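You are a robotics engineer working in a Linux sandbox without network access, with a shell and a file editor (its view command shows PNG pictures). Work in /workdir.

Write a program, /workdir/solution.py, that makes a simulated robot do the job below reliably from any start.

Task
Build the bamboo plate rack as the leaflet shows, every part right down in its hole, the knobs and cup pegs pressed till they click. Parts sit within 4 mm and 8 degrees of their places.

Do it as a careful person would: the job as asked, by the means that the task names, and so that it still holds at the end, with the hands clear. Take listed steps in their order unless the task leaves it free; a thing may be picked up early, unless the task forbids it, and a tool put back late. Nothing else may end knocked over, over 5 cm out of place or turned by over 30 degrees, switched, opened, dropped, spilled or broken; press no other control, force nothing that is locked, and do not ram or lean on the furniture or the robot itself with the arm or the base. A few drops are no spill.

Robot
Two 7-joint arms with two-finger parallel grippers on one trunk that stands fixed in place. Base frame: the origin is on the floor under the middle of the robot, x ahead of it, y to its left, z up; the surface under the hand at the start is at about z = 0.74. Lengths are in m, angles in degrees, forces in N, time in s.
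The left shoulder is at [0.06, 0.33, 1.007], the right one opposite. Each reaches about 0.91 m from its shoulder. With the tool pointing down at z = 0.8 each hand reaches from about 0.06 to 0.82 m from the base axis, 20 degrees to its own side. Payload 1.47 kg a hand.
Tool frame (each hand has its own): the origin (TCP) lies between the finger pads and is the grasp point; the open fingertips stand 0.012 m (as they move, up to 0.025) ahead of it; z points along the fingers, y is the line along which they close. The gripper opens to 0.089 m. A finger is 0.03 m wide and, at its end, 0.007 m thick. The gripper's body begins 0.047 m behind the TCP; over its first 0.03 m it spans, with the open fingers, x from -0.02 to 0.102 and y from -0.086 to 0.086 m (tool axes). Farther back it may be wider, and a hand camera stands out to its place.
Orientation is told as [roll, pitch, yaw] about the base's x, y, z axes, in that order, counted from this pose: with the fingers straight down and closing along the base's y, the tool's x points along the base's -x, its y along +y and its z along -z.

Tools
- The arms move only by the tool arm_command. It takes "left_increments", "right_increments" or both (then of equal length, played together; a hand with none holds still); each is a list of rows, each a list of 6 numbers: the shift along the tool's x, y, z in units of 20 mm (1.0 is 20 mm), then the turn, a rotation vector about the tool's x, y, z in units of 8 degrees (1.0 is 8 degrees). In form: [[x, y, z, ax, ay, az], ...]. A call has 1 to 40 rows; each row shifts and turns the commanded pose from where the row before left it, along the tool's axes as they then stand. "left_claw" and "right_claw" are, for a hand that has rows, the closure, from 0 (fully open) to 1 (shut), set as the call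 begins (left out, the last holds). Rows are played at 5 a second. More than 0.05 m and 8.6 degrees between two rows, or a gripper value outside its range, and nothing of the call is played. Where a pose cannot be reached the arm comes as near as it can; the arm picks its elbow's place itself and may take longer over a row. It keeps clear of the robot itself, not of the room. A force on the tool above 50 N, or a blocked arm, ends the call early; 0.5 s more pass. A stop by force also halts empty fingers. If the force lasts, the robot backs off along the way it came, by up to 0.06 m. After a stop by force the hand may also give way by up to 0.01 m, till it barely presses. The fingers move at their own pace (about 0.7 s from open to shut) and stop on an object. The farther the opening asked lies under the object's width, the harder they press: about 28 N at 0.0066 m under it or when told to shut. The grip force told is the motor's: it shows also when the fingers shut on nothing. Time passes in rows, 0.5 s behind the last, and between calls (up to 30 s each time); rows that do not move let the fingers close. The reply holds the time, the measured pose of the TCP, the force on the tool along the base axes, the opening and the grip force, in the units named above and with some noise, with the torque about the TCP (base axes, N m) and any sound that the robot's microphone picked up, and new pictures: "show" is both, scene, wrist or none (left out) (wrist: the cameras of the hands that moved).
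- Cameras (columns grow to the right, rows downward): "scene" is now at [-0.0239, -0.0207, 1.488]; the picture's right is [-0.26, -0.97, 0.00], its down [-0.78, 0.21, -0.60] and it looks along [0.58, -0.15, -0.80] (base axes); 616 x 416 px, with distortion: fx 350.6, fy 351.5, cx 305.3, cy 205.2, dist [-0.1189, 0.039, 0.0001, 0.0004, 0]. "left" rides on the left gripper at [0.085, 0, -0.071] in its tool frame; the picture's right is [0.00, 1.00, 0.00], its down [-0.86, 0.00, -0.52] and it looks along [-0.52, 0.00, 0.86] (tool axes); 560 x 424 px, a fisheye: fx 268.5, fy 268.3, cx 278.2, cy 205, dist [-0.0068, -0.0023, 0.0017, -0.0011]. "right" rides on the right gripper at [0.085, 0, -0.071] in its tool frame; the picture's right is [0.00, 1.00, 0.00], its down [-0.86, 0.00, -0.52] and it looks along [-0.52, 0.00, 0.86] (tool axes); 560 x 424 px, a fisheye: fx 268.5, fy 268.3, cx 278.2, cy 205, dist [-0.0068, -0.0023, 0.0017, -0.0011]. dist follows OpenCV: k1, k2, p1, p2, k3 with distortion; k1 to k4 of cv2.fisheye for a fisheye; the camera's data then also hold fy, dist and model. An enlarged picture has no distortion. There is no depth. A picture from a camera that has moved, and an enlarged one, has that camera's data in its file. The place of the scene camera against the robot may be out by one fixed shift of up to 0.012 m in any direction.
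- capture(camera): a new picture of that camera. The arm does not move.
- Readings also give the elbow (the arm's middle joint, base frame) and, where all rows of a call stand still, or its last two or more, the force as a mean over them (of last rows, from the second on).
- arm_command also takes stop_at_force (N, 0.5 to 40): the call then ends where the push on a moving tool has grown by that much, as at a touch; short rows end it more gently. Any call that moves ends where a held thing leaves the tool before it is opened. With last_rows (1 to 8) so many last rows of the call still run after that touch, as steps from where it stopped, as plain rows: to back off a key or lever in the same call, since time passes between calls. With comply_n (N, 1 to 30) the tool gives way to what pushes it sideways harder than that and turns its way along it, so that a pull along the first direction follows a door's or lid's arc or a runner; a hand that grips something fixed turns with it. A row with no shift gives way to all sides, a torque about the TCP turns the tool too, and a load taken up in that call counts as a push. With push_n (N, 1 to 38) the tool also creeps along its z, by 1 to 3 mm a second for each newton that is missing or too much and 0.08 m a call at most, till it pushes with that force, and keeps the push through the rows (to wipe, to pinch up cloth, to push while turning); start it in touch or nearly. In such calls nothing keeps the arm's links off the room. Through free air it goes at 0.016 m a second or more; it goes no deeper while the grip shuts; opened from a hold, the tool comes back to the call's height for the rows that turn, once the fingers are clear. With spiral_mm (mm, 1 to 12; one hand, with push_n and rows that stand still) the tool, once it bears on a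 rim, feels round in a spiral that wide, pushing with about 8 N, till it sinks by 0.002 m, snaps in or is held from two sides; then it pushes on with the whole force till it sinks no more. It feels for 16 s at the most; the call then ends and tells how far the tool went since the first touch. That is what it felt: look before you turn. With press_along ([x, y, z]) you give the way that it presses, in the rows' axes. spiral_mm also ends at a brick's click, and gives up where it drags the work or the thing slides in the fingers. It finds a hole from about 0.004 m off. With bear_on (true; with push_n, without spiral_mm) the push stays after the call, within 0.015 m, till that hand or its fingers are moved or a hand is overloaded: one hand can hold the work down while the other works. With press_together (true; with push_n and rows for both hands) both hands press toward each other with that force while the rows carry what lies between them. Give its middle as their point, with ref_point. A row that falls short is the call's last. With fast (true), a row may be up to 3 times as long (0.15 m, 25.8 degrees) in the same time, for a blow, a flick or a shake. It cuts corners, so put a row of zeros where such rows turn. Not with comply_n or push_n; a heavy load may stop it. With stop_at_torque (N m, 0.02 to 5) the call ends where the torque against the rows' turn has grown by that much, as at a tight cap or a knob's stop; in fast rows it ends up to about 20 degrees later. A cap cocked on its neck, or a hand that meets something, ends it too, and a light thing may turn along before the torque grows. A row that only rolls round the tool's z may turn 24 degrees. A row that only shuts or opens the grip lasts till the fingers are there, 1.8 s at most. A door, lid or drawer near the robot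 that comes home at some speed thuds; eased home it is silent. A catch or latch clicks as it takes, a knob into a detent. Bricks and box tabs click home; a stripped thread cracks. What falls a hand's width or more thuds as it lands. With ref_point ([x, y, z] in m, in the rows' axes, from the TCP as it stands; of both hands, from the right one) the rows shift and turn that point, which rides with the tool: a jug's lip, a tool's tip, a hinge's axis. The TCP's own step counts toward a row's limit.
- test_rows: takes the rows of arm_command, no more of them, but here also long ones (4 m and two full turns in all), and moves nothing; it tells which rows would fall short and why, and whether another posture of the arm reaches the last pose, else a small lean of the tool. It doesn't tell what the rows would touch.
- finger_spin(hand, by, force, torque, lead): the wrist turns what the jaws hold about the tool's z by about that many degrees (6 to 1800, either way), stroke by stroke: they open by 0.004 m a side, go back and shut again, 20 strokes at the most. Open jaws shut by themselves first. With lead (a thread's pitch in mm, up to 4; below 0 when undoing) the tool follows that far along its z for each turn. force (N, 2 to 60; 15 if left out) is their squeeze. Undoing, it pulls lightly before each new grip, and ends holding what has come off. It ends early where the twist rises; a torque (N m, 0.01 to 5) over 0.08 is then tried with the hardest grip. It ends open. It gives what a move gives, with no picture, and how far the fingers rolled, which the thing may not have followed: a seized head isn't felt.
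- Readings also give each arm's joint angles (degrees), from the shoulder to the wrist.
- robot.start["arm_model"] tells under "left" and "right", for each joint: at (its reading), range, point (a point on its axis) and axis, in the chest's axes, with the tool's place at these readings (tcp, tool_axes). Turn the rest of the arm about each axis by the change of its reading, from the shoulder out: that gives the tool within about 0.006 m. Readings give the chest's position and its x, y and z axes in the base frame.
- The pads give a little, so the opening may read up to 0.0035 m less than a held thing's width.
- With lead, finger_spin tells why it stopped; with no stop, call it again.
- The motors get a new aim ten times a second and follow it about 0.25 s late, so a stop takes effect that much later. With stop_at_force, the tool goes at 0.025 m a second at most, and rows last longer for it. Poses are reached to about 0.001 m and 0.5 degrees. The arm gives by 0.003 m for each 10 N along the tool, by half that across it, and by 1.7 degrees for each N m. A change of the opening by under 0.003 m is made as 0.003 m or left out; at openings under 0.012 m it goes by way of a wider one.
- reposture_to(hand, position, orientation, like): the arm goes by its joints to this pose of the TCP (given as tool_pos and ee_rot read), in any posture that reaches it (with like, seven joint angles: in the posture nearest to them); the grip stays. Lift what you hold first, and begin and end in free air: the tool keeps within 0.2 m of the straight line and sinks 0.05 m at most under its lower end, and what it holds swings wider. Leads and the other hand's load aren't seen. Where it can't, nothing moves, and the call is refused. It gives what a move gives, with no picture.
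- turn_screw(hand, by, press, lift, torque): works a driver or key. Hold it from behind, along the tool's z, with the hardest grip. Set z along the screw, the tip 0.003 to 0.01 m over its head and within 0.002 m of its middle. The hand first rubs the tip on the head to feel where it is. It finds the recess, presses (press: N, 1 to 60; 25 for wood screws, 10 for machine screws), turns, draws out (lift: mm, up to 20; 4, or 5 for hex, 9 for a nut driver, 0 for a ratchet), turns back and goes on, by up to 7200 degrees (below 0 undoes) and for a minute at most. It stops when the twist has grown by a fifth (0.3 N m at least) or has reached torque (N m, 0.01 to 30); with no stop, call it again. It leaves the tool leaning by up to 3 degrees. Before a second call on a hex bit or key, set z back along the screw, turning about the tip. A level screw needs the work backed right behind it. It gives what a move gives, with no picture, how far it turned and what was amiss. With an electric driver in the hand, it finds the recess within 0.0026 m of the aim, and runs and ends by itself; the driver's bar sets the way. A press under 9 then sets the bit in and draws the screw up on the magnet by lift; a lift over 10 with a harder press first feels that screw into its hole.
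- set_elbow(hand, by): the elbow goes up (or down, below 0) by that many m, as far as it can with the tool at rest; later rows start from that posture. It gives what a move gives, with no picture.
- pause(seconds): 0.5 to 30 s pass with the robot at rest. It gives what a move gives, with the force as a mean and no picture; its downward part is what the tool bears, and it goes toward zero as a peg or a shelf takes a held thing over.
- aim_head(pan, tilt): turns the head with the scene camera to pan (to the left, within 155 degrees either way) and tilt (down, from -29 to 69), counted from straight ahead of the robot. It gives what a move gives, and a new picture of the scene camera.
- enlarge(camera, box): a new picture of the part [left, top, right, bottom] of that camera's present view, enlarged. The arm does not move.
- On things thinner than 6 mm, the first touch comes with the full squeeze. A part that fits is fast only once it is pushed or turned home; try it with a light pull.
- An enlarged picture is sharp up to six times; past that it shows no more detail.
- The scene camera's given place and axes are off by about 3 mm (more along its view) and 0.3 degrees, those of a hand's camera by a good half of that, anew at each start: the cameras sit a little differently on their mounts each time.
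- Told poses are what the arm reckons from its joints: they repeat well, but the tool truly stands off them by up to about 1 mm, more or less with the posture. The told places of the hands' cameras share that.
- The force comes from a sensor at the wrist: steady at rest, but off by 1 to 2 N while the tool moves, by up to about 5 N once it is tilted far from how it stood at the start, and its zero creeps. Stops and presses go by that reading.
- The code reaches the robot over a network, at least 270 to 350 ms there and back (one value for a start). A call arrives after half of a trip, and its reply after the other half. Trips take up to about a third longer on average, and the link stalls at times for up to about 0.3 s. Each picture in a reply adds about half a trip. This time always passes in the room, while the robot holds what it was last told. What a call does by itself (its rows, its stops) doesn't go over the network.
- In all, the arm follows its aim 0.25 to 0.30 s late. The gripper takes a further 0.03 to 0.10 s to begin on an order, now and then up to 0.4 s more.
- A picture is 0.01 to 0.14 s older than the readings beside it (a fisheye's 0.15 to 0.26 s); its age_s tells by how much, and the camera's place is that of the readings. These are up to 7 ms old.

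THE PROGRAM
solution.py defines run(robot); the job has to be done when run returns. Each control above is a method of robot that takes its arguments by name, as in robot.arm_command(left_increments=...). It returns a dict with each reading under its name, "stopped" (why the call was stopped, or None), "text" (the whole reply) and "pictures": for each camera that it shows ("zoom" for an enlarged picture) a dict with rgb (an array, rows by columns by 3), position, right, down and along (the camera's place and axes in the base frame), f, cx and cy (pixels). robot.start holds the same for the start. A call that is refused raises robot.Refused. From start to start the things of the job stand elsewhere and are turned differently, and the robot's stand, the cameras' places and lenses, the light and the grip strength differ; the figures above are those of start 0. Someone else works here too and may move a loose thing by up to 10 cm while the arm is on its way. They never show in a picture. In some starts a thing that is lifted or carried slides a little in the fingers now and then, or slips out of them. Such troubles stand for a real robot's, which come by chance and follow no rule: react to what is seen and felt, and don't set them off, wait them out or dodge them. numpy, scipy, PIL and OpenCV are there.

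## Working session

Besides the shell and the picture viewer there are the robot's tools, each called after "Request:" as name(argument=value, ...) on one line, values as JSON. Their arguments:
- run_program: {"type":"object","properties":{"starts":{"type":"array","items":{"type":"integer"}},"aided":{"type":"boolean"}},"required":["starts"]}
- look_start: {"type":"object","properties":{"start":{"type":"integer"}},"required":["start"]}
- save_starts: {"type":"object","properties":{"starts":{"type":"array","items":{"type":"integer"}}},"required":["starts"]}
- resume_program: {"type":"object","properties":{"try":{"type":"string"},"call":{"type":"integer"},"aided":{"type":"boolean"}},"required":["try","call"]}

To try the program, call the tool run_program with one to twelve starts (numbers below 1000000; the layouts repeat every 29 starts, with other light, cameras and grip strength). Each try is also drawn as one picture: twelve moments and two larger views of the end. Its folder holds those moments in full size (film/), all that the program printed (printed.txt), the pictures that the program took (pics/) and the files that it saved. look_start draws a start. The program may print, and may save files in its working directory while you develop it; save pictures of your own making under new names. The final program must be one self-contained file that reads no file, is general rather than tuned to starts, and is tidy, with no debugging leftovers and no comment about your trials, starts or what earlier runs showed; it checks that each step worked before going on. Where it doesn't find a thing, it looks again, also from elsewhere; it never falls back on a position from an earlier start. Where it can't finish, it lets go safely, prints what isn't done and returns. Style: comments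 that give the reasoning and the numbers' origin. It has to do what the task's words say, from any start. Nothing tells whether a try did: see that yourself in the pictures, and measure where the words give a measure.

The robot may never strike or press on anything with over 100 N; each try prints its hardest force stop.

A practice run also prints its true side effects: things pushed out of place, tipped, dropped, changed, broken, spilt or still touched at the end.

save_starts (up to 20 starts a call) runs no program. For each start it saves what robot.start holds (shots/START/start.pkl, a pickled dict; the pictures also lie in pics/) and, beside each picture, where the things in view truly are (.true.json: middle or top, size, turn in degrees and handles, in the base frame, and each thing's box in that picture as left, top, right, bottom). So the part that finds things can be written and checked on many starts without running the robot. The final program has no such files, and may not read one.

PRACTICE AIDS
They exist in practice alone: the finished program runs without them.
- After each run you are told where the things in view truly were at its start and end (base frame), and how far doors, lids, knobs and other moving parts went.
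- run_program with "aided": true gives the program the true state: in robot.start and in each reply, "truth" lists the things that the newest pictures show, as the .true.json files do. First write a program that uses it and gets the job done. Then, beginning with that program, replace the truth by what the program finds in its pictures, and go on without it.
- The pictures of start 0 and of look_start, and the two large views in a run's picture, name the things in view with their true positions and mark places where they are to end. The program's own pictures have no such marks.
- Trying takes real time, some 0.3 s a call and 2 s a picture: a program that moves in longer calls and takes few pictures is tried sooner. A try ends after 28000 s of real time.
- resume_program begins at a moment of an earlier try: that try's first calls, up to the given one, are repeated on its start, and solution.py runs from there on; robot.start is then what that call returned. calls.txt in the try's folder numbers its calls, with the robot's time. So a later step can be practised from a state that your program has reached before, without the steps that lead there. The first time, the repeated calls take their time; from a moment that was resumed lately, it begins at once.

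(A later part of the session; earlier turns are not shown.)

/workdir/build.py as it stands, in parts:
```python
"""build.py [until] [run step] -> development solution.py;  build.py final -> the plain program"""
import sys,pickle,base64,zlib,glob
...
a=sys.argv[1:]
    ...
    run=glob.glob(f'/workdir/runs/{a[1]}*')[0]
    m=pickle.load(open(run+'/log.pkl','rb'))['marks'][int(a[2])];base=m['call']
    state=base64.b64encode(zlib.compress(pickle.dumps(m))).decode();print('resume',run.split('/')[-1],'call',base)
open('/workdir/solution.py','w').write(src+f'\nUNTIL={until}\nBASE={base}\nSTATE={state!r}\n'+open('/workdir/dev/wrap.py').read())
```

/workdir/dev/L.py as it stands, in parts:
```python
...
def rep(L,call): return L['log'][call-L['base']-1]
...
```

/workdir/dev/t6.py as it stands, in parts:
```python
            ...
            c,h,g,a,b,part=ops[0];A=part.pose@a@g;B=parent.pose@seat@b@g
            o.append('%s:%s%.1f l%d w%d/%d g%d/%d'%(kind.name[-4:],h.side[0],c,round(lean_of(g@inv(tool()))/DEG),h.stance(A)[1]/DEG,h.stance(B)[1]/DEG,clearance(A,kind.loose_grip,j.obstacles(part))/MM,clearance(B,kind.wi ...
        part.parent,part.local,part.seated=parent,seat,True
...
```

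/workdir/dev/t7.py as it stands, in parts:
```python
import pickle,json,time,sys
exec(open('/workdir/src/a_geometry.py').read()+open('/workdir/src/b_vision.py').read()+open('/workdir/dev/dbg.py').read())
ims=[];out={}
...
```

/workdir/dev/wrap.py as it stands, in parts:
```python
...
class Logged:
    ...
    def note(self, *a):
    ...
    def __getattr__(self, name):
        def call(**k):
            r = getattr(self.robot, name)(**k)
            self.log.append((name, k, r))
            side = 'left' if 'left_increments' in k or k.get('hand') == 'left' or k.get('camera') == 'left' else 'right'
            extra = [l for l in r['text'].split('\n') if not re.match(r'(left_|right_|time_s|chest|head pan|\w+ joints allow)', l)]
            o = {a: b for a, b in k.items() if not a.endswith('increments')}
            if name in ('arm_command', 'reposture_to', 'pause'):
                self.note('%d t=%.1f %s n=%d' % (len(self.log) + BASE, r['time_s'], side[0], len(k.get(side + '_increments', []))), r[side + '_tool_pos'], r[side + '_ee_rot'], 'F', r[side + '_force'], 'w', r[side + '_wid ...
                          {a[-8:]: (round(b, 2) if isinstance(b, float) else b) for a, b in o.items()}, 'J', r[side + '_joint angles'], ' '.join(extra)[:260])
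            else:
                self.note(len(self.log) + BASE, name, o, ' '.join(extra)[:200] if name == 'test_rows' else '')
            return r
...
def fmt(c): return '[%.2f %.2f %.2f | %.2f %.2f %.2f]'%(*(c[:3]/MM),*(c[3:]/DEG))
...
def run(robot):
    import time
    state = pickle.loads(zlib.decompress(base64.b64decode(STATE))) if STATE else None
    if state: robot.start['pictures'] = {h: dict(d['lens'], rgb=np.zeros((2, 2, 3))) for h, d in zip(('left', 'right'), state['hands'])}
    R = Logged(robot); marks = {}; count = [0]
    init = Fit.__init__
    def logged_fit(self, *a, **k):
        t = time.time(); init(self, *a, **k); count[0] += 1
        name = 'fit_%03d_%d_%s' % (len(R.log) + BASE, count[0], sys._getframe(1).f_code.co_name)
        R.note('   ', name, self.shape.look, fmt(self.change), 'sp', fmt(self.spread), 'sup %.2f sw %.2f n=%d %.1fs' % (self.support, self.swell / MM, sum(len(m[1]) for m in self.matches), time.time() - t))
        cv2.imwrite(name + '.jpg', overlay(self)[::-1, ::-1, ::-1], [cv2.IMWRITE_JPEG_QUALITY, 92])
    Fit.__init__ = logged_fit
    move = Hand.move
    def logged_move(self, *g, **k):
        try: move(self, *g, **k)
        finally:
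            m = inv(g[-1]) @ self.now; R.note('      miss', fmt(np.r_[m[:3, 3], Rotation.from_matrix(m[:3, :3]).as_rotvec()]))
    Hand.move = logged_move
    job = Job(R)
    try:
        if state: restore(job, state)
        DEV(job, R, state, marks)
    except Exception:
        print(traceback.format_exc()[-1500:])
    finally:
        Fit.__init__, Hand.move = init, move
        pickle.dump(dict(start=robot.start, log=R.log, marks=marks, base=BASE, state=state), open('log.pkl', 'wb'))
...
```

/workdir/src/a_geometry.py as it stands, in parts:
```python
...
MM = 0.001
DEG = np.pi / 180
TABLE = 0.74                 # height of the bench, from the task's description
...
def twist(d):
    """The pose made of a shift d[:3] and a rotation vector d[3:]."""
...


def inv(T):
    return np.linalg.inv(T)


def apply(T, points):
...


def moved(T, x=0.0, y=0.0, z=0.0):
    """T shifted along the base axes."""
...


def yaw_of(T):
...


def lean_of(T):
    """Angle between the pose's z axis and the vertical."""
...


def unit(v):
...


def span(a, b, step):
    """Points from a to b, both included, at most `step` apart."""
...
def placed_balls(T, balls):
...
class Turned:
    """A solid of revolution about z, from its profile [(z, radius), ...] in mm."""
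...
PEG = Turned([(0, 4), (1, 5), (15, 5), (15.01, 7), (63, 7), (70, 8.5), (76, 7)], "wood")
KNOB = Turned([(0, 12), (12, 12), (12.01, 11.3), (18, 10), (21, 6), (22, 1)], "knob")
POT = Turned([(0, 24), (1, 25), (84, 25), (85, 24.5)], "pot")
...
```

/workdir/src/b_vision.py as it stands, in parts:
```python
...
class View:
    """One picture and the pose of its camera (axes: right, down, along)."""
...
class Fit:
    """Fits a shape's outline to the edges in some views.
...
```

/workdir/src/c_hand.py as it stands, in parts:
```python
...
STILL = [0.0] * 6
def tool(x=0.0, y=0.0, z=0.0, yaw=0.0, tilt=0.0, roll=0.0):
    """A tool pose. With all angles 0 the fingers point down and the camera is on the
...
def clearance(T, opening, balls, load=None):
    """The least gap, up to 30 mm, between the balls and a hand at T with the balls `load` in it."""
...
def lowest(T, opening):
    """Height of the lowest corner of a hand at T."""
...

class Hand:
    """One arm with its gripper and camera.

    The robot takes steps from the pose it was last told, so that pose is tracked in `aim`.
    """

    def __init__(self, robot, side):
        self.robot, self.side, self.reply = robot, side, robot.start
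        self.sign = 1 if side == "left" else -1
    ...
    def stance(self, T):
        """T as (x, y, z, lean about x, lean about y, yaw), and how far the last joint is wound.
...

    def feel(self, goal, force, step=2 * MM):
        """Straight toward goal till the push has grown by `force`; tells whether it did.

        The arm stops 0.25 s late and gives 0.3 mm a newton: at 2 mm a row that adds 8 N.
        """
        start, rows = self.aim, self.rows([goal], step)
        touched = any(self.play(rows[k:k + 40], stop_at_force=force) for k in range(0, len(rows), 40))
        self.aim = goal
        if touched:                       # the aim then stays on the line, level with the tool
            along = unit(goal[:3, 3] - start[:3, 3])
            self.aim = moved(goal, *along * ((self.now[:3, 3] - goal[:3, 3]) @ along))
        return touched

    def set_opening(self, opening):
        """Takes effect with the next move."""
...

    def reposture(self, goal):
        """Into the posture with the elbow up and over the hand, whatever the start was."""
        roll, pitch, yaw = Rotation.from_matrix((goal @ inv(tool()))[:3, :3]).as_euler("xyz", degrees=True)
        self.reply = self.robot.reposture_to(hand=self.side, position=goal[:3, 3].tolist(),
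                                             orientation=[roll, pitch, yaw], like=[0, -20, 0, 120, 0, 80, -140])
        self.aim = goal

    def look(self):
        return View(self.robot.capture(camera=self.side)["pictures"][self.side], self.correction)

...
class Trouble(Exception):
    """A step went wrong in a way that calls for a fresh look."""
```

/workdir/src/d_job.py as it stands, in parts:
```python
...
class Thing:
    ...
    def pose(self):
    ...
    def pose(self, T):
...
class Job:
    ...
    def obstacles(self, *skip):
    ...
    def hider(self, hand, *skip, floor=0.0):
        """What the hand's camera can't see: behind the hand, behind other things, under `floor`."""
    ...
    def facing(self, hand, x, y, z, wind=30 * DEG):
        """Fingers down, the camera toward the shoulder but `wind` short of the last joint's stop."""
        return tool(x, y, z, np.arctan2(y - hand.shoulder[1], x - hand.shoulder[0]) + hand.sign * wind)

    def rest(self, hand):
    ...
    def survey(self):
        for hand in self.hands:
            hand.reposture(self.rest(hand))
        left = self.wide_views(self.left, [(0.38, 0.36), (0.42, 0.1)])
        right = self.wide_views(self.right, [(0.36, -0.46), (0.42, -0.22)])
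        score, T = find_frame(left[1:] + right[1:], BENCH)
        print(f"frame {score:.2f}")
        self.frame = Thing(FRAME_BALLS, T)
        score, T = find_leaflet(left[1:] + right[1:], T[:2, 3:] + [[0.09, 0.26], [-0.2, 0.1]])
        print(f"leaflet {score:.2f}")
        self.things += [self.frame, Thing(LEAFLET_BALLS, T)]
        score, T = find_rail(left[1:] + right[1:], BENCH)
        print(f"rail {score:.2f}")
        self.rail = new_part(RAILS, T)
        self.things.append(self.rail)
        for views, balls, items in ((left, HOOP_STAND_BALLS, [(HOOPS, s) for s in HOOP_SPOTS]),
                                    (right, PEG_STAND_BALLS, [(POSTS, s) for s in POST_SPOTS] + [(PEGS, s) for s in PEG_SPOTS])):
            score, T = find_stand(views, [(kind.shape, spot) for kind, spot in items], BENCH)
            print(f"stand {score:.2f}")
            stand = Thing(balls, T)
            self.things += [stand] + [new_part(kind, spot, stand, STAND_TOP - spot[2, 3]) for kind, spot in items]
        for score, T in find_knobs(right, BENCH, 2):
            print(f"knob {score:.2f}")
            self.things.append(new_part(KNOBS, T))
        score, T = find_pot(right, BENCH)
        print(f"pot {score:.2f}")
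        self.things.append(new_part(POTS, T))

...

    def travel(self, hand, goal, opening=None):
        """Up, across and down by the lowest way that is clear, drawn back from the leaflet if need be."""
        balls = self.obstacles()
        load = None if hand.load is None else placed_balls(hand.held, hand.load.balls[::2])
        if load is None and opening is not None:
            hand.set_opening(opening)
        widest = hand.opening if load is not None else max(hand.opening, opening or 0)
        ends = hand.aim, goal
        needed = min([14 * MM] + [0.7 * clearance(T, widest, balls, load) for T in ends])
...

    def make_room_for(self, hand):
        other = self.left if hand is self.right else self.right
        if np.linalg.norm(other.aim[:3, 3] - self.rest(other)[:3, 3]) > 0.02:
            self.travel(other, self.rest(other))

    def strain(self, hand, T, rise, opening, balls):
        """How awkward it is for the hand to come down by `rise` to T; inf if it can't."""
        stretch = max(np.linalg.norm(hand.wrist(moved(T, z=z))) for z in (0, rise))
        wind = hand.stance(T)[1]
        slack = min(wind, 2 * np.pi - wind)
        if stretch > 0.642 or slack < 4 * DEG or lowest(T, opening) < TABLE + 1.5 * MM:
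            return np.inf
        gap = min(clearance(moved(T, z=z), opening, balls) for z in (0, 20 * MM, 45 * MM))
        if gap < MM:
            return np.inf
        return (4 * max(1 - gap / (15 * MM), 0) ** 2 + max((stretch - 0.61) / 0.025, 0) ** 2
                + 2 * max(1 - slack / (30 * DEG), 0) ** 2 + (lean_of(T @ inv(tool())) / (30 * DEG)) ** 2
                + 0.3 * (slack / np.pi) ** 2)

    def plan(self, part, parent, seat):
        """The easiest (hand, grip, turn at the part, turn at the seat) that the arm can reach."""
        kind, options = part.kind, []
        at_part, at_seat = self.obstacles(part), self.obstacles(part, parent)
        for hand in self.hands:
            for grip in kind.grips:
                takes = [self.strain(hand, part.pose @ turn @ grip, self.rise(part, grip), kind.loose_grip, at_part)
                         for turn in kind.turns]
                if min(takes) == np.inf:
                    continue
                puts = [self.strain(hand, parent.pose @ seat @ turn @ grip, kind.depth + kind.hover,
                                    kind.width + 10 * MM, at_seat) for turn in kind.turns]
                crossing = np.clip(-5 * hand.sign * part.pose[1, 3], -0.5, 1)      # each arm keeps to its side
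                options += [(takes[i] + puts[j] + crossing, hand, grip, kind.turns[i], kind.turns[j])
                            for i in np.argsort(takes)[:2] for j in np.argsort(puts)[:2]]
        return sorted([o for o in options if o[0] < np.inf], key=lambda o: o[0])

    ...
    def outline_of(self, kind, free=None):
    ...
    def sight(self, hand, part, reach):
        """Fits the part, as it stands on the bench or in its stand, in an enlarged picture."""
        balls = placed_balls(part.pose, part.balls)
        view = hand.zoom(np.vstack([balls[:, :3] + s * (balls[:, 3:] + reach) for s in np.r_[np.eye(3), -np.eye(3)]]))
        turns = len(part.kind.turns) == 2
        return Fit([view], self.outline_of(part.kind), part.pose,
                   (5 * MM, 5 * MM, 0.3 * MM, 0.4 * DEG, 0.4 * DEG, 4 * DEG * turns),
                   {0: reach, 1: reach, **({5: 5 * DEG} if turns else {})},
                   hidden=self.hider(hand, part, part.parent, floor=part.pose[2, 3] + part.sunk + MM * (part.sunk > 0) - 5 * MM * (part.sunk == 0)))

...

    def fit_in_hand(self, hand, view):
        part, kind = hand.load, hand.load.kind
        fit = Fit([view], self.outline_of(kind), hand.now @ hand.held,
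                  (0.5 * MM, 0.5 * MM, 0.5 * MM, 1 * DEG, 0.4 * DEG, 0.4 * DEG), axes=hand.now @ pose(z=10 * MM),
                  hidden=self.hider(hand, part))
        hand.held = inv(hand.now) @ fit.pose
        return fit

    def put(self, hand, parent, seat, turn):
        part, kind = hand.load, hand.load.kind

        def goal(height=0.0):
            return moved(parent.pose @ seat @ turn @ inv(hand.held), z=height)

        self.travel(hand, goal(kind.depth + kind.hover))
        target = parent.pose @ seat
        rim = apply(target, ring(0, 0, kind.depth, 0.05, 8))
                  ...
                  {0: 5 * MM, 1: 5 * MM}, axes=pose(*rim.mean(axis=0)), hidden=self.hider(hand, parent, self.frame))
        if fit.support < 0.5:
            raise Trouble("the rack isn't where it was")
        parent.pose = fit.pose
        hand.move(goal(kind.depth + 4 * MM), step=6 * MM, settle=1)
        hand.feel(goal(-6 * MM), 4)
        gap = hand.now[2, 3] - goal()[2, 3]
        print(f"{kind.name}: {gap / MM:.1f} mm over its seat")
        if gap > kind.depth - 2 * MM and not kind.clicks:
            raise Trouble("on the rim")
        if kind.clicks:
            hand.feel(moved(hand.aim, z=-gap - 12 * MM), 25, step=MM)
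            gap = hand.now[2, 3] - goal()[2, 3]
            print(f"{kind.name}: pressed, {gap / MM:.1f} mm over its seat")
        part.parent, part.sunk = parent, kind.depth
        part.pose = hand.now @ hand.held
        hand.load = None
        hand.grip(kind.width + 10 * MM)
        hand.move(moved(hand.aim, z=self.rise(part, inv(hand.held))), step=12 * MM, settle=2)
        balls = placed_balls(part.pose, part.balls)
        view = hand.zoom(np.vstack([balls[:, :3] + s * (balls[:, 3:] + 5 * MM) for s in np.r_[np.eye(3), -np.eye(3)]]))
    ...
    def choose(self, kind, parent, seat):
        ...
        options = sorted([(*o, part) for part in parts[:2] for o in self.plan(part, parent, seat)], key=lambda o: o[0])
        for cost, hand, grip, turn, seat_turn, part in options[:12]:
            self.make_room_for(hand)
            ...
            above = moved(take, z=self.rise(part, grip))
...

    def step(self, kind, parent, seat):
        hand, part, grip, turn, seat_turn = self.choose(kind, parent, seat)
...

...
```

```bash
cd /workdir && ls runs runs/008* runs/009* && cat dev/dbg.py && grep -n reposture runs/008*/trace.txt | head; sed -n 1,12p runs/008*/trace.txt | cut -c1-420
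```

```text
runs:
002_start0
003_start0
004_start0
005_start0
006_start0
007_start0
008_start0
009_start0

runs/008_start0:
calls.txt
film
film.png
fit_013_1_calibrate.jpg
fit_015_2_calibrate.jpg
fit_017_3_calibrate.jpg
fit_020_4_calibrate.jpg
fit_022_5_calibrate.jpg
fit_024_6_calibrate.jpg
fit_028_7_sight.jpg
fit_033_8_fit_in_hand.jpg
fit_035_10_put.jpg
fit_035_9_fit_in_hand.jpg
fit_040_11_put.jpg
fit_043_12_sight.jpg
fit_048_13_fit_in_hand.jpg
fit_050_14_fit_in_hand.jpg
fit_050_15_put.jpg
fit_055_16_put.jpg
fit_058_17_sight.jpg
fit_063_18_fit_in_hand.jpg
fit_065_19_fit_in_hand.jpg
fit_065_20_put.jpg
fit_070_21_put.jpg
log.pkl
pics
printed.txt
solution.py
trace.txt

runs/009_start0:
calls.txt
film
film.png
fit_058_1_sight.jpg
fit_063_2_fit_in_hand.jpg
fit_065_3_fit_in_hand.jpg
fit_065_4_put.jpg
fit_070_5_put.jpg
fit_073_6_sight.jpg
fit_078_7_fit_in_hand.jpg
fit_081_8_fit_in_hand.jpg
fit_081_9_put.jpg
fit_087_10_put.jpg
log.pkl
pics
printed.txt
solution.py
trace.txt
def overlay(fit,view=None,scale=1):
    view=view or fit.views[0]
    im=np.clip(view.rgb,0,255).astype(np.uint8).copy()
    im=cv2.resize(im,None,fx=scale,fy=scale,interpolation=cv2.INTER_CUBIC) if scale!=1 else im
    _,px,_,_=fit.outline(view)
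    for u,v in (px+0.5)*scale-0.5: cv2.circle(im,(int(round(u*16)),int(round(v*16))),12,(255,0,0),-1,cv2.LINE_AA,4)
    for vw,_,m,_ in fit.matches:
        if vw is view:
            for u,v in (m+0.5)*scale-0.5: cv2.circle(im,(int(round(u*16)),int(round(v*16))),12,(0,255,255),-1,cv2.LINE_AA,4)
    return im
def fmt(c): return '[%.2f %.2f %.2f | %.2f %.2f %.2f]'%(*(c[:3]/MM),*(c[3:]/DEG))
def sheet(ims,cols,size=560):
    out=[]
    for im in ims:
        k=size/max(im.shape[:2]);im=cv2.resize(im,None,fx=k,fy=k,interpolation=cv2.INTER_AREA) if k!=1 else im
        o=np.zeros((size,size,3),np.uint8);o[:im.shape[0],:im.shape[1]]=im[:size,:size];out.append(o)
    while len(out)%cols: out.append(np.zeros((size,size,3),np.uint8))
    return np.vstack([np.hstack(out[i:i+cols]) for i in range(0,len(out),cols)])
1 t=2.5 l n=0 [0.3607, 0.4393, 1.0802] [-0.1, 0.1, 50.0] F [-0.1, 0.0, 0.1] w 0.0887 0.2 {'hand': 'left', 'position': [0.36, 0.44, 1.08], 'entation': [np.float64(0.0), np.float64(0.0), np.float64(50.136303428248134)], 'like': [0, -20, 0, 120, 0, 80, -140]} J [-5.5, -31.4, -10.6, 126.6, -5.4, 84.4, -144.1] 
2 t=9.4 r n=0 [0.3602, -0.4401, 1.0802] [0.1, -0.1, -50.1] F [-0.1, 0.1, 0.1] w 0.0887 0.1 {'hand': 'right', 'position': [0.36, -0.44, 1.08], 'entation': [np.float64(0.0), np.float64(0.0), np.float64(-50.136303428248134)], 'like': [0, -20, 0, 120, 0, 80, -140]} J [-4.5, -31.7, -11.5, 126.8, -6.0, 84.4, -143.5] 
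3 t=12.1 l n=5 [0.3804, 0.3599, 1.0797] [0.0, 0.1, 35.5] F [0.2, -0.2, 0.0] w 0.0887 0.0 {'eft_claw': 0.0} J [1.9, -30.5, -5.3, 126.5, -2.7, 84.0, -146.9] 
      miss [-0.27 -0.31 0.30 | 0.00 0.10 -0.14]
4 capture {'camera': 'left'} 
5 t=15.3 l n=9 [0.4196, 0.1, 1.0796] [0.1, 0.0, -2.3] F [-0.1, 0.4, -0.1] w 0.0887 0.1 {'eft_claw': 0.0} J [20.4, -10.2, 11.0, 109.2, 1.9, 80.9, -151.4] 
      miss [0.40 -0.02 0.40 | -0.10 0.00 -0.27]
6 capture {'camera': 'left'} 
7 t=17.3 r n=3 [0.3597, -0.4604, 1.0794] [0.1, -0.1, -53.3] F [-0.3, 0.2, 0.0] w 0.0887 0.0 {'ght_claw': 0.0} J [-5.7, -30.5, -13.2, 125.9, -6.7, 83.9, -143.1] 
      miss [-0.14 -0.48 0.60 | -0.10 -0.10 -0.13]
8 capture {'camera': 'right'} 
9 t=20.5 r n=9 [0.4197, -0.2196, 1.0797] [0.0, 0.1, -13.1] F [0.0, 0.0, 0.3] w 0.0887 0.0 {'ght_claw': 0.0} J [12.8, -19.9, 3.5, 118.3, 1.2, 81.6, -151.1] 
```

```bash
cd /workdir && cp -r src src_old1 && python3 - <<'P'
import re
g=open('src/a_geometry.py').read()
g=g.replace('KNOB = Turned([(0, 12), (12, 12), (12.01, 11.3), (18, 10), (21, 6), (22, 1)], "knob")',
 'KNOB = Turned([(0, 11.7), (0.3, 12), (12, 12), (12.01, 11.4), (17, 10.9), (20.5, 7.5), (22, 0.3)], "knob")')
g=g.replace('''def inv(T):
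''','''def untwist(T):
    return np.r_[T[:3, 3], Rotation.from_matrix(T[:3, :3]).as_rotvec()]


def inv(T):
''')
open('src/a_geometry.py','w').write(g)

h=open('src/c_hand.py').read()
a=h.index('class Hand:')
h=h[:a]+'''class Arm:
    """The arm's joints, from the model that the robot gives.

    Left to itself the arm lets its elbow wander with every long turn of the hand, till a joint
    meets its stop. So long ways go by the joints, between postures with the elbow straight up.
    """

    def __init__(self, model, chest):
        self.at, self.range = np.array(model["at"]) * DEG, np.array(model["range"]) * DEG
        self.points, self.axes = np.array(model["point"]) + chest, unit(np.array(model["axis"]))
        self.crosses = np.array([np.cross(np.eye(3), axis) for axis in self.axes])
        self.tool = np.eye(4)
        self.tool[:3] = np.array([*model["tool_axes"], np.add(model["tcp"], chest)]).T
        self.shoulder = self.points[0]

    def forward(self, joints):
        """The tool's pose, and a point on each joint's axis and that axis."""
        T, points, axes = np.eye(4), [], []
        for point, axis, cross, angle in zip(self.points, self.axes, self.crosses, joints - self.at):
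            points.append(apply(T, point))
            axes.append(T[:3, :3] @ axis)
            link = np.eye(4)
            link[:3, :3] += np.sin(angle) * cross + (1 - np.cos(angle)) * cross @ cross
            link[:3, 3] = point - link[:3, :3] @ point
            T = T @ link
        return T @ self.tool, np.array(points), np.array(axes)

    def posture(self, T, near=None):
        """Joint angles for the pose T, or None. The third joint, which swings the elbow aside,
        stays at 0 or as it is in `near`."""
        if near is None:
            near = np.array([0, 0, 0, 100, 0, 80, 0]) * DEG
            offset = T[:3, 3] - 0.25 * T[:3, 2] - self.shoulder
            near[0] = np.arctan2(offset[1], offset[0]) * self.axes[0, 2]
            start, _, axes = self.forward(near)
            near[6] = yaw_of(T @ inv(start)) * axes[6, 2]
        joints, free = near.copy(), np.arange(7) != 2
        for _ in range(15):
            now, points, axes = self.forward(joints)
            error = np.r_[T[:3, 3] - now[:3, 3], untwist(T @ inv(now))[3:]]
            if np.abs(error).max() < 0.3 * MM:
                joints[6] = (joints[6] + np.pi) % (2 * np.pi) - np.pi
                return joints if self.slack(joints) > 0 and self.stretch(joints) < 0.644 else None
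            jacobian = np.c_[np.cross(axes, now[:3, 3] - points), axes].T[:, free]
            step = np.linalg.solve(jacobian.T @ jacobian + 1e-5 * np.eye(6), jacobian.T @ error)
            joints[free] += step / max(np.abs(step).max() / 0.5, 1)
        return None

    def slack(self, joints):
        """The least angle that a joint has left to its stop."""
        return np.minimum(joints - self.range[:, 0], self.range[:, 1] - joints).min()

    def stretch(self, joints):
        """From shoulder to wrist; with the arm straight it is 0.65 m."""
        return np.linalg.norm(self.forward(joints)[1][5] - self.shoulder)

    def sweep(self, start, goal):
        """Tool poses, about 15 mm apart, as the joints go evenly from one posture to another."""
        count = int(np.abs((goal - start) * [0.7, 0.7, 0.4, 0.5, 0.3, 0.3, 0.11]).sum() / (20 * MM)) + 2
        return [self.forward(joints)[0] for joints in np.linspace(start, goal, count)]


class Hand:
    """One arm with its gripper and camera.

    The robot takes steps from the pose it was last told, so that pose is tracked in `aim`.
    """

    def __init__(self, robot, side):
        self.robot, self.side, self.reply = robot, side, robot.start
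        self.sign = 1 if side == "left" else -1
        self.arm = Arm(robot.start["arm_model"][side], robot.start["chest position"])
        self.aim = self.now
        self.lens = {k: v for k, v in robot.start["pictures"][side].items() if k != "rgb"}
        self.mount = inv(self.now) @ View(robot.start["pictures"][side]).told
        self.correction = np.eye(4)       # of the camera's told pose; see Job.calibrate
        self.claw = 0.0
        self.load = None                  # the part that is held ...
        self.held = None                  # ... and its pose in the tool frame

    @property
    def now(self):
        roll, pitch, yaw = np.array(self.reply[self.side + "_ee_rot"]) * DEG
        return tool(*self.reply[self.side + "_tool_pos"], yaw, -pitch, roll)

    @property
    def joints(self):
        return np.array(self.reply[self.side + "_joint angles"]) * DEG

    @property
    def opening(self):
        return self.reply[self.side + "_width"]

    def rows(self, goals, step):
        """The robot's rows (units of 20 mm and 8 degrees) straight from `aim` through the goals."""
        poses = [self.aim]
        for goal in goals:
            start = poses[-1]
            way = untwist(inv(start) @ goal)
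            count = max(np.linalg.norm(way[:3]) / step, np.linalg.norm(way[3:]) / (5 * DEG), 1e-3)
            poses += [start @ twist(share * way) for share in span(0, 1, 1 / count)[1:]]
        return [(untwist(inv(a) @ b) / np.repeat([20 * MM, 8 * DEG], 3)).tolist() for a, b in zip(poses, poses[1:])]

    def play(self, rows, **options):
        options.update({self.side + "_increments": rows, self.side + "_claw": self.claw})
        self.reply = self.robot.arm_command(**options)
        if "out of reach" in self.reply["text"]:
            self.aim = self.now
            raise Trouble(f"the {self.side} arm can't reach its goal")
        return self.reply["stopped"]

    def arrive(self, goal, share=0.0):
        """Checks the end of a move through free air.

        The arm lands within about 0.3 mm, at random. What is left over, visit after visit,
        is an error in `aim`, so a share of it is taken over.
        """
        miss = untwist(inv(goal) @ self.now)
        self.aim = goal @ twist(miss * share)
        if self.reply["stopped"] or np.linalg.norm(miss[:3]) > 5 * MM or np.linalg.norm(miss[3:]) > 3 * DEG:
            self.aim = self.now
            raise Trouble(f"the {self.side} hand fell short of its goal ({self.reply['stopped']})")

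    def move(self, *goals, step=30 * MM, settle=0):
        """Straight through free air. Two rows to settle bring the arm to rest for a picture."""
        rows = self.rows(goals, step) + [STILL] * settle
        any(self.play(rows[k:k + 40]) for k in range(0, len(rows), 40))
        self.arrive(goals[-1], 0.25 * (settle > 0))

    def swing(self, goal, joints):
        """To goal by the joints."""
        angles = Rotation.from_matrix((goal @ inv(tool()))[:3, :3]).as_euler("xyz", degrees=True)
        try:
            self.reply = self.robot.reposture_to(hand=self.side, position=goal[:3, 3].tolist(),
                                                 orientation=angles.tolist(), like=(joints / DEG).tolist())
        except self.robot.Refused as refusal:
            raise Trouble(f"the {self.side} arm can't swing to its goal ({refusal})") from None
        self.arrive(goal)

'''+h[h.index('    def feel(self'):]
a=h.index('    def reposture(self');b=h.index('    def look(self')
h=h[:a]+h[b:]
open('src/c_hand.py','w').write(h)

j=open('src/d_job.py').read()
j=j.replace('hand.shoulder','hand.arm.shoulder')
j=j.replace('''        for hand in self.hands:
            hand.reposture(self.rest(hand))
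''','''        for hand in self.hands:
            hand.swing(self.rest(hand), hand.arm.posture(self.rest(hand)))
''')
a=j.index('    def travel(');b=j.index('    def make_room_for')
j=j[:a]+'''    def route(self, hand, goal, opening):
        """The lowest clear way up, across and down, drawn back from the leaflet if need be,
        as a list of (pose, joints) from the top of the way up to the top of the way down."""
        balls, arm = self.obstacles(), hand.arm
        load = None if hand.load is None else placed_balls(hand.held, hand.load.balls[::2])
        ends = hand.aim, goal
        best_gap, best = 4 * MM, None
        for height in span(min(T[2, 3] for T in ends), 1.16, 20 * MM):
            a, b = [moved(T, z=max(height - T[2, 3], 0)) for T in ends]
            first, last = arm.posture(a, hand.joints), arm.posture(b)
            if first is None or last is None:
                continue
            end_gap = min(clearance(T, opening, balls, load) for T in (a, b))
            for back in (0, 0.06, 0.12):
                if end_gap <= best_gap:
                    break
                stops = [(a, first), (b, last)]
                if back:
                    via = moved(arm.forward((first + last) / 2)[0], x=-back)
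                    stops.insert(1, (via, arm.posture(via)))
                    if stops[1][1] is None:
                        continue
                gap = min(clearance(T, opening, balls, load)
                          for (_, p), (_, q) in zip(stops, stops[1:]) for T in arm.sweep(p, q)) - back / 40
                if gap > best_gap:
                    best_gap, best = gap, stops
                if gap >= 20 * MM:        # the arm model is good to 6 mm, the things' places to 5 mm
                    return stops
        if best is None:
            raise Trouble(f"the {hand.side} hand has no clear way")
        return best

    def travel(self, hand, goal, opening=None):
        """To a pose in free air; empty fingers are set to `opening` on the way down."""
        (top, _), *stops = self.route(hand, goal, max(hand.opening, opening or 0))
        if top[2, 3] > hand.aim[2, 3] + MM:
            hand.move(top)
        for stop in stops:
            hand.swing(*stop)
        if opening is not None:
            hand.set_opening(opening)
        hand.move(goal, settle=2)

'''+j[b:]
a=j.index('    def strain(');b=j.index('    def plan(')
j=j[:a]+'''    def strain(self, hand, T, rise, opening, balls):
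        """How awkward it is for the hand to come down by `rise` to T; inf if it can't."""
        gap = min(clearance(moved(T, z=z), opening, balls) for z in (0, 20 * MM, 45 * MM))
        if gap < MM or lowest(T, opening) < TABLE + 1.5 * MM:
            return np.inf
        low = hand.arm.posture(T)
        high = None if low is None else hand.arm.posture(moved(T, z=rise + 20 * MM), low)
        if high is None or abs(high[6] - low[6]) > np.pi:
            return np.inf
        slack = min(hand.arm.slack(low), hand.arm.slack(high))
        if slack < 6 * DEG:
            return np.inf
        return (4 * max(1 - gap / (15 * MM), 0) ** 2 + max((hand.arm.stretch(high) - 0.61) / 0.025, 0) ** 2
                + 2 * max(1 - slack / (25 * DEG), 0) ** 2 + (lean_of(T @ inv(tool())) / (30 * DEG)) ** 2
                + 0.2 * (1 - abs(low[6]) / np.pi) ** 2)

'''+j[b:]
a=j.index('        for cost, hand, grip, turn, seat_turn, part in options[:12]');b=j.index('    def step(self')
j=j[:a]+'''        if not options:
            raise Trouble(f"no hand reaches a {kind.name} and its seat")
        _, hand, grip, turn, seat_turn, part = options[0]
        self.make_room_for(hand)
        return hand, part, grip, turn, seat_turn

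'''+j[b:]
open('src/d_job.py','w').write(j)
t=open('dev/t6.py').read()
t=t.replace("h.stance(A)[1]/DEG,h.stance(B)[1]/DEG","h.arm.posture(A)[6]/DEG,h.arm.posture(B)[6]/DEG")
open('dev/t6.py','w').write(t)
P
cat > dev/t8.py <<'P'
exec(open('/workdir/dev/L.py').read())
L=load('008');s=L['start']
for side in('left','right'):
    arm=Arm(s['arm_model'][side],s['chest position'])
    for c in (1,2,3,5,9,12,14,16,19,21,23,27,34,42,49):
        r=rep(L,c)[2]
        if side+'_joint angles' not in r: continue
        q=np.array(r[side+'_joint angles'])*DEG;T=now(L,c,side)
        t=time.time();p=arm.posture(T);t=time.time()-t;p2=arm.posture(T,q)
        print(side,c,fmt(untwist(inv(T)@arm.forward(q)[0])),np.round(q/DEG),None if p is None else np.round(p/DEG),p2 is not None,'%.1fms'%(t*1e3))
P
python3 dev/t8.py; python3 dev/t6.py 0 1 2
```

```text
left 1 [0.31 -0.48 -0.26 | -0.01 -0.01 0.07] [  -6.  -31.  -11.  127.   -5.   84. -144.] [ -20.  -31.    0.  127.    0.   84. -150.] True 2.5ms
left 2 [0.04 -0.16 -0.19 | 0.03 0.03 -0.02] [  -6.  -31.  -11.  127.   -5.   84. -144.] [ -20.  -31.    0.  127.    0.   84. -150.] True 1.6ms
left 3 [0.36 -0.26 0.06 | -0.06 -0.00 0.03] [   2.  -30.   -5.  126.   -3.   84. -147.] [  -5.  -30.    0.  127.    0.   84. -150.] True 1.5ms
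left 5 [0.02 -0.06 0.18 | 0.01 0.05 0.04] [  20.  -10.   11.  109.    2.   81. -151.] [  33.  -10.    0.  109.   -0.   81. -150.] True 1.3ms
left 9 [-0.25 0.34 -0.47 | -0.04 -0.04 -0.06] [  20.  -10.   11.  109.    2.   81. -152.] [  33.  -10.    0.  109.   -0.   81. -150.] True 1.2ms
left 12 [0.51 0.16 0.00 | 0.01 0.05 0.05] [  -6.  -32.  -11.  127.   -6.   84. -144.] [ -20.  -31.    0.  127.   -0.   84. -150.] True 1.5ms
left 14 [0.63 -0.33 0.37 | -0.09 0.08 0.14] [  -6.  -32.  -11.  127.   -6.   84. -144.] [ -20.  -31.    0.  127.   -0.   84. -150.] True 1.5ms
left 16 [0.63 -0.33 0.37 | -0.09 0.08 0.14] [  -6.  -32.  -11.  127.   -6.   84. -144.] [ -20.  -31.    0.  127.   -0.   84. -150.] True 1.5ms
left 19 [0.24 0.89 0.30 | -0.01 0.08 -0.14] [  28.   20.   20.   92.   -7.   70. -145.] [  44.   19.    0.   92.   -0.   69. -150.] True 1.5ms
left 21 [0.10 0.52 0.43 | -0.14 -0.01 -0.05] [ 36.  19.  10.  92.  -3.  69. -58.] [ 44.  19.   0.  92.  -0.  69. -60.] True 1.6ms
left 23 [-0.31 0.15 0.33 | 0.05 -0.02 0.11] [44. 18.  0. 88.  0. 74. 30.] [44. 18.  0. 88.  0. 74. 30.] True 1.2ms
left 27 [0.01 0.02 0.07 | -0.05 -0.02 0.10] [  35.  -42.  -37.  125.  -24.   91. -124.] [ -20.  -31.    0.  127.    0.   84. -150.] True 1.5ms
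left 34 [0.02 -0.13 -0.03 | 0.05 -0.02 0.10] [  35.  -42.  -37.  125.  -24.   91. -124.] [ -20.  -31.    0.  127.   -0.   84. -150.] True 1.5ms
left 42 [0.02 -0.13 0.07 | 0.05 -0.02 0.10] [  35.  -42.  -37.  125.  -24.   91. -124.] [ -20.  -31.    0.  127.   -0.   84. -150.] True 1.5ms
left 49 [0.01 0.02 -0.03 | 0.05 -0.02 0.10] [  35.  -42.  -37.  125.  -24.   91. -124.] [ -20.  -31.    0.  127.   -0.   84. -150.] True 1.5ms
right 1 [0.28 0.02 -0.19 | 0.03 -0.00 -0.00] [-62. -24.  43. 113.  16.  85. 157.] [ -8. -16.   0. 114.   0.  82. 172.] True 1.3ms
right 2 [0.19 -0.57 0.19 | 0.05 0.11 0.13] [  -4.  -32.  -12.  127.   -6.   84. -144.] [ -20.  -31.    0.  127.    0.   84. -150.] True 1.5ms
right 3 [0.19 -0.57 0.29 | 0.05 0.11 0.03] [  -4.  -32.  -12.  127.   -6.   84. -144.] [ -20.  -31.    0.  127.    0.   84. -150.] True 1.6ms
right 5 [0.27 -0.50 0.29 | 0.05 0.11 0.03] [  -4.  -32.  -12.  127.   -6.   84. -144.] [ -20.  -31.    0.  127.    0.   84. -150.] True 1.5ms
right 9 [0.40 -0.21 -0.31 | 0.02 -0.08 -0.12] [  13.  -20.    4.  118.    1.   82. -151.] [  17.  -20.    0.  118.    0.   82. -150.] True 1.4ms
right 12 [-0.01 0.00 0.22 | -0.05 0.06 0.13] [  18.   -2.   10.  119.    0.   63. -150.] [  28.   -2.    0.  119.    0.   63. -150.] True 1.4ms
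right 14 [-0.42 -0.01 -0.35 | -0.02 -0.04 0.08] [ 17.  -2.  11. 119.   0.  63. -60.] [ 28.  -2.   0. 119.  -0.  63. -60.] True 1.4ms
right 16 [0.10 -0.14 -0.24 | 0.04 0.05 -0.01] [ 15.  -4.  13. 115.   1.  68.  29.] [ 28.  -3.   0. 115.   0.  68.  30.] True 1.1ms
right 19 [0.21 -0.25 0.46 | 0.07 0.04 0.00] [  19.  -36.  -27.  126.  -16.   87. -133.] [ -20.  -31.    0.  127.    0.   84. -150.] True 1.4ms
right 21 [0.35 0.03 0.25 | 0.09 -0.01 -0.08] [  19.  -36.  -27.  126.  -16.   87. -133.] [ -20.  -31.    0.  127.    0.   84. -150.] True 1.4ms
right 23 [0.41 -0.04 0.25 | 0.09 -0.01 -0.08] [  19.  -36.  -27.  126.  -16.   87. -133.] [ -20.  -31.    0.  127.    0.   84. -150.] True 1.4ms
right 27 [0.12 0.16 0.08 | 0.03 -0.01 -0.06] [  25.   18.  -30.  106.   10.   60. -145.] [  -2.   15.    0.  106.    0.   59. -137.] True 1.4ms
right 34 [-0.02 0.03 0.29 | -0.03 -0.02 0.02] [  45.   38.  -10.   76.    7.   67. -147.] [  37.   37.    0.   76.    0.   67. -143.] True 1.4ms
right 42 [-0.01 -0.31 -0.42 | -0.01 -0.01 0.02] [  17.   19.  -29.  104.   10.   60. -151.] [  -9.   17.    0.  104.   -0.   59. -144.] True 1.4ms
right 49 [0.34 0.06 0.24 | 0.02 0.11 -0.02] [ 74.  41. -77. 109.  43.  68. 115.] [ 10.  14.   0. 112.  -0.  55. 144.] True 1.5ms
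0 20s post:r-0.5 l0 w-137/-143 g18/30 | post:r-0.5 l0 w-143/143 g23/30 | rail:r-0.3 l0 w117/113 g12/30 | knob:r-0.1 l0 w-154/-143 g30/11 | knob:r-0.0 l0 w151/143 g11/11 |  peg:r1.0 l8 w-117/148 g6/18 |  peg:r1.0 l8 w-108/141 g6/28 |  peg:r1.0 l8 w-117/135 g6/28 |  peg:r1.0 l8 w-110/144 g6/17 | hoop:l-0.1 l12 w-71/-137 g13/30 | hoop:l0.0 l12 w-72/-141 g13/12 | hoop:l0.0 l12 w-74/-144 g13/12 | hoop:l0.0 l12 w-76/-148 g13/12 | hoop:l0.0 l12 w-77/-151 g13/12 | hoop:l0.1 l12 w96/-156 g13/12 | hoop:l0.1 l12 w101/19 g30/12 | pot:r-0.2 l10 w145/119 g30/14
1 22s post:r-0.5 l0 w131/146 g18/30 | post:r-0.5 l0 w-146/-149 g28/30 | rail:l-0.0 l0 w145/128 g30/30 | knob:r0.2 l8 w-14/142 g30/11 | knob:r0.5 l15 w10/139 g14/11 |  peg:r1.0 l8 w109/-138 g6/19 |  peg:r1.0 l8 w110/148 g6/28 |  peg:r1.0 l8 w-108/142 g6/28 |  peg:r1.0 l8 w-109/135 g6/23 | hoop:l-0.1 l12 w131/-123 g13/30 | hoop:l0.1 l12 w-52/-144 g13/12 | hoop:l0.0 l12 w-56/-148 g13/12 | hoop:l0.6 l16 w-80/-156 g12/11 | hoop:l0.4 l12 w-62/-156 g11/12 | hoop:l0.2 l12 w115/18 g13/11 | hoop:l0.1 l12 w112/13 g30/12 | pot:r-0.2 l10 w-59/129 g30/14
2 21s post:r-0.5 l0 w-133/-147 g18/30 | post:r-0.5 l0 w144/-143 g28/26 | rail:r-0.5 l0 w140/110 g30/18 | knob:r-0.1 l8 w132/149 g16/11 | knob:r0.2 l8 w10/-138 g29/11 |  peg:r1.0 l8 w-112/-147 g6/19 |  peg:r1.0 l8 w-113/138 g6/28 |  peg:r1.0 l8 w106/148 g6/24 |  peg:r1.0 l8 w108/141 g6/17 | hoop:l0.3 l12 w-59/-139 g13/30 | hoop:l0.1 l12 w-62/-142 g13/12 | hoop:l0.0 l12 w-65/-145 g13/12 | hoop:l0.0 l12 w-67/-149 g13/12 | hoop:l0.0 l12 w-69/-152 g13/12 | hoop:l0.1 l12 w99/-156 g13/12 | hoop:l0.1 l12 w108/19 g30/12 | pot:r-0.2 l10 w144/116 g30/14
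```

```bash
cd /workdir && python3 - <<'P'
b=open('build.py').read()
b=b.replace("m=pickle.load(open(run+'/log.pkl','rb'))['marks'][int(a[2])];base=m['call']","L=pickle.load(open(run+'/log.pkl','rb'));m=L['marks'][int(a[2])];base=m['call'];m['arm_model']=L['start'].get('arm_model') or pickle.load(open('/workdir/shots/0/start.pkl','rb'))['arm_model']")
open('build.py','w').write(b)
w=open('dev/wrap.py').read()
w=w.replace("    R = Logged(robot); marks","    if state: robot.start['arm_model'] = state['arm_model']\n    R = Logged(robot); marks")
w=w.replace("""        try: move(self, *g, **k)
        finally:
            m = inv(g[-1]) @ self.now; R.note('      miss', fmt(np.r_[m[:3, 3], Rotation.from_matrix(m[:3, :3]).as_rotvec()]))
    Hand.move = logged_move""","""        m = untwist(inv(g[0]) @ self.now)
        if np.linalg.norm(m[:3]) > 0.8 * MM: R.note('      miss', fmt(m))
        move(self, *g, **k)
    Hand.arrive = logged_move""").replace("move = Hand.move","move = Hand.arrive").replace("Fit.__init__, Hand.move = init, move","Fit.__init__, Hand.arrive = init, move")
w=w.replace("if not a.endswith('increments')}","if not a.endswith('increments') and a not in ('position', 'orientation', 'like', 'hand')}")
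open('dev/wrap.py','w').write(w)

j=open('src/d_job.py').read()
a=j.index('    def fit_in_hand(');b=j.index('    def put(')
j=j[:a]+'''    def fit_in_hand(self, hand, view):
        """Checks that the part sits as it was gripped; if it has slid, finds it anew."""
        part, axes = hand.load, hand.now @ pose(z=10 * MM)
        shape, hidden = self.outline_of(part.kind), self.hider(hand, part)
        fit = Fit([view], shape, hand.now @ hand.held, [0.2 * MM] * 3 + [0.2 * DEG] * 3, axes=axes, hidden=hidden)
        slid = Fit([view], shape, hand.now @ hand.held, (2 * MM, 0.3 * MM, 2 * MM, 0.5 * DEG, 3 * DEG, 0.3 * DEG),
                   {0: 5 * MM, 2: 7 * MM, 4: 6 * DEG}, axes=axes, hidden=hidden)
        if slid.support > fit.support + 0.2:
            print(f"the {part.kind.name} has slid in the fingers")
            hand.held = inv(hand.now) @ slid.pose
            return slid
        return fit

'''+j[b:]
j=j.replace("(5 * MM, 5 * MM, 0.3 * MM, 0.4 * DEG, 0.4 * DEG, 4 * DEG * turns)","(5 * MM, 5 * MM, 0.3 * MM, 0.15 * DEG, 0.15 * DEG, 4 * DEG * turns)")
j=j.replace('''        if gap > kind.depth - 2 * MM and not kind.clicks:
            raise Trouble("on the rim")
        if kind.clicks:
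            hand.feel(moved(hand.aim, z=-gap - 12 * MM), 25, step=MM)
            gap = hand.now[2, 3] - goal()[2, 3]
            print(f"{kind.name}: pressed, {gap / MM:.1f} mm over its seat")
''','''        if gap > kind.depth - 1.5 * MM:
            raise Trouble("on the rim")
        if kind.clicks:
            for _ in range(4):
                hand.feel(moved(hand.aim, z=-8 * MM), 5, step=MM)
                hand.play([STILL] * 2)
                gap = hand.now[2, 3] - goal()[2, 3]
                print(f"{kind.name}: pressed, {gap / MM:.1f} mm over its seat", hand.reply[hand.side + "_force"])
                if hand.reply[hand.side + "_force"][2] > 24:
                    break
''')
open('src/d_job.py','w').write(j)
P
python3 build.py 7 008 2
```

```text
resume 008_start0 call 55
```

Request:
resume_program(try="008_start0", call=55, aided=true)

```text
start 0: the program ran to its end; ended at 369 s after 124 calls; force stops 0; side effects: none; picture: runs/010_start0/film.png
truly, at the start (base frame, m): plate rack frame middle [0.498, -0.094, 0.758], turned -89.0 degrees; plate hoop middle [0.406, 0.193, 0.791], turned -9.0 degrees; plate hoop middle [0.446, 0.187, 0.791], turned -9.0 degrees; plate hoop middle [0.485, 0.181, 0.791], turned -9.0 degrees; plate hoop middle [0.525, 0.175, 0.791], turned -9.0 degrees; plate hoop middle [0.564, 0.169, 0.791], turned -9.0 degrees; plate hoop middle [0.604, 0.162, 0.791], turned -9.0 degrees; plate hoop middle [0.643, 0.156, 0.791], turned -9.0 degrees; cup rail middle [0.356, -0.116, 0.748], turned -82.0 degrees; rack post middle [0.6, -0.355, 0.813], turned -90.0 degrees; rack post middle [0.6, -0.415, 0.813], turned -90.0 degrees; spoon pot middle [0.54, -0.565, 0.782], turned 54.0 degrees; post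 knob middle [0.416, -0.416, 0.751], turned -123.0 degrees; post knob middle [0.365, -0.354, 0.751], turned -4.0 degrees; cup peg middle [0.54, -0.355, 0.787], turned -90.0 degrees; cup peg middle [0.54, -0.415, 0.787], turned -90.0 degrees
truly, at the end (base frame, m): plate rack frame middle [0.498, -0.094, 0.758], turned -89.0 degrees; plate hoop middle [0.406, 0.193, 0.791], turned -9.0 degrees; plate hoop middle [0.446, 0.187, 0.791], turned -9.0 degrees; plate hoop middle [0.485, 0.181, 0.791], turned -9.0 degrees; plate hoop middle [0.525, 0.175, 0.791], turned -9.0 degrees; plate hoop middle [0.564, 0.169, 0.791], turned -9.0 degrees; plate hoop middle [0.604, 0.162, 0.791], turned -9.0 degrees; plate hoop middle [0.643, 0.156, 0.791], turned -9.0 degrees; cup rail middle [0.57, -0.093, 0.876], turned -89.0 degrees; rack post middle [0.568, 0.057, 0.825], turned -44.0 degrees; rack post middle [0.572, -0.243, 0.825], turned 0.0 degrees; spoon pot middle [0.54, -0.565, 0.782], turned 54.0 degrees; post knob middle [0.571, -0.244, 0.896], turned -90.0 degrees; post knob middle [0.568, 0.057, 0.896], turned 25.0 degrees; cup peg middle [0.54, -0.355, 0.787], turned -90.0 degrees; cup peg middle [0.54, -0.415, 0.787], turned -90.0 degrees
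cup rail: -0.1 mm over its seat
knob: 1.3 mm over its seat
knob: pressed, 1.3 mm over its seat [-0.3, -0.2, 0.8]
knob: pressed, 1.3 mm over its seat [0.0, 0.0, 0.9]
knob: pressed, 1.3 mm over its seat [-0.1, 0.3, 0.6]
knob: pressed, 1.4 mm over its seat [0.0, 0.2, 0.8]
knob: 0.7 mm over its seat
knob: pressed, 0.7 mm over its seat [-0.2, 0.6, 0.1]
knob: pressed, 0.6 mm over its seat [-0.1, 0.3, 0.9]
knob: pressed, 0.6 mm over its seat [0.3, 0.6, -0.2]
knob: pressed, 0.8 mm over its seat [-0.1, 0.3, 0.4]
the cup peg has slid in the fingers
the cup peg has slid in the fingers
cup peg: 9.9 mm over its seat
cup peg: pressed, 9.9 mm over its seat [-0.3, 0.4, 0.6]
cup peg: pressed, 9.9 mm over its seat [-0.3, 0.5, 0.0]
cup peg: pressed, 9.6 mm over its seat [0.0, 0.4, 0.4]
cup peg: pressed, 9.8 mm over its seat [-0.2, 0.3, 0.3]
the cup peg has slid in the fingers
cup peg: 10.5 mm over its seat
cup peg: pressed, 10.4 mm over its seat [-0.1, 0.6, 0.1]
cup peg: pressed, 10.5 mm over its seat [0.0, 0.5, 0.2]
cup peg: pressed, 10.5 mm over its seat [-0.1, 0.3, 0.2]
cup peg: pressed, 10.6 mm over its seat [0.1, 0.9, 0.2]
```

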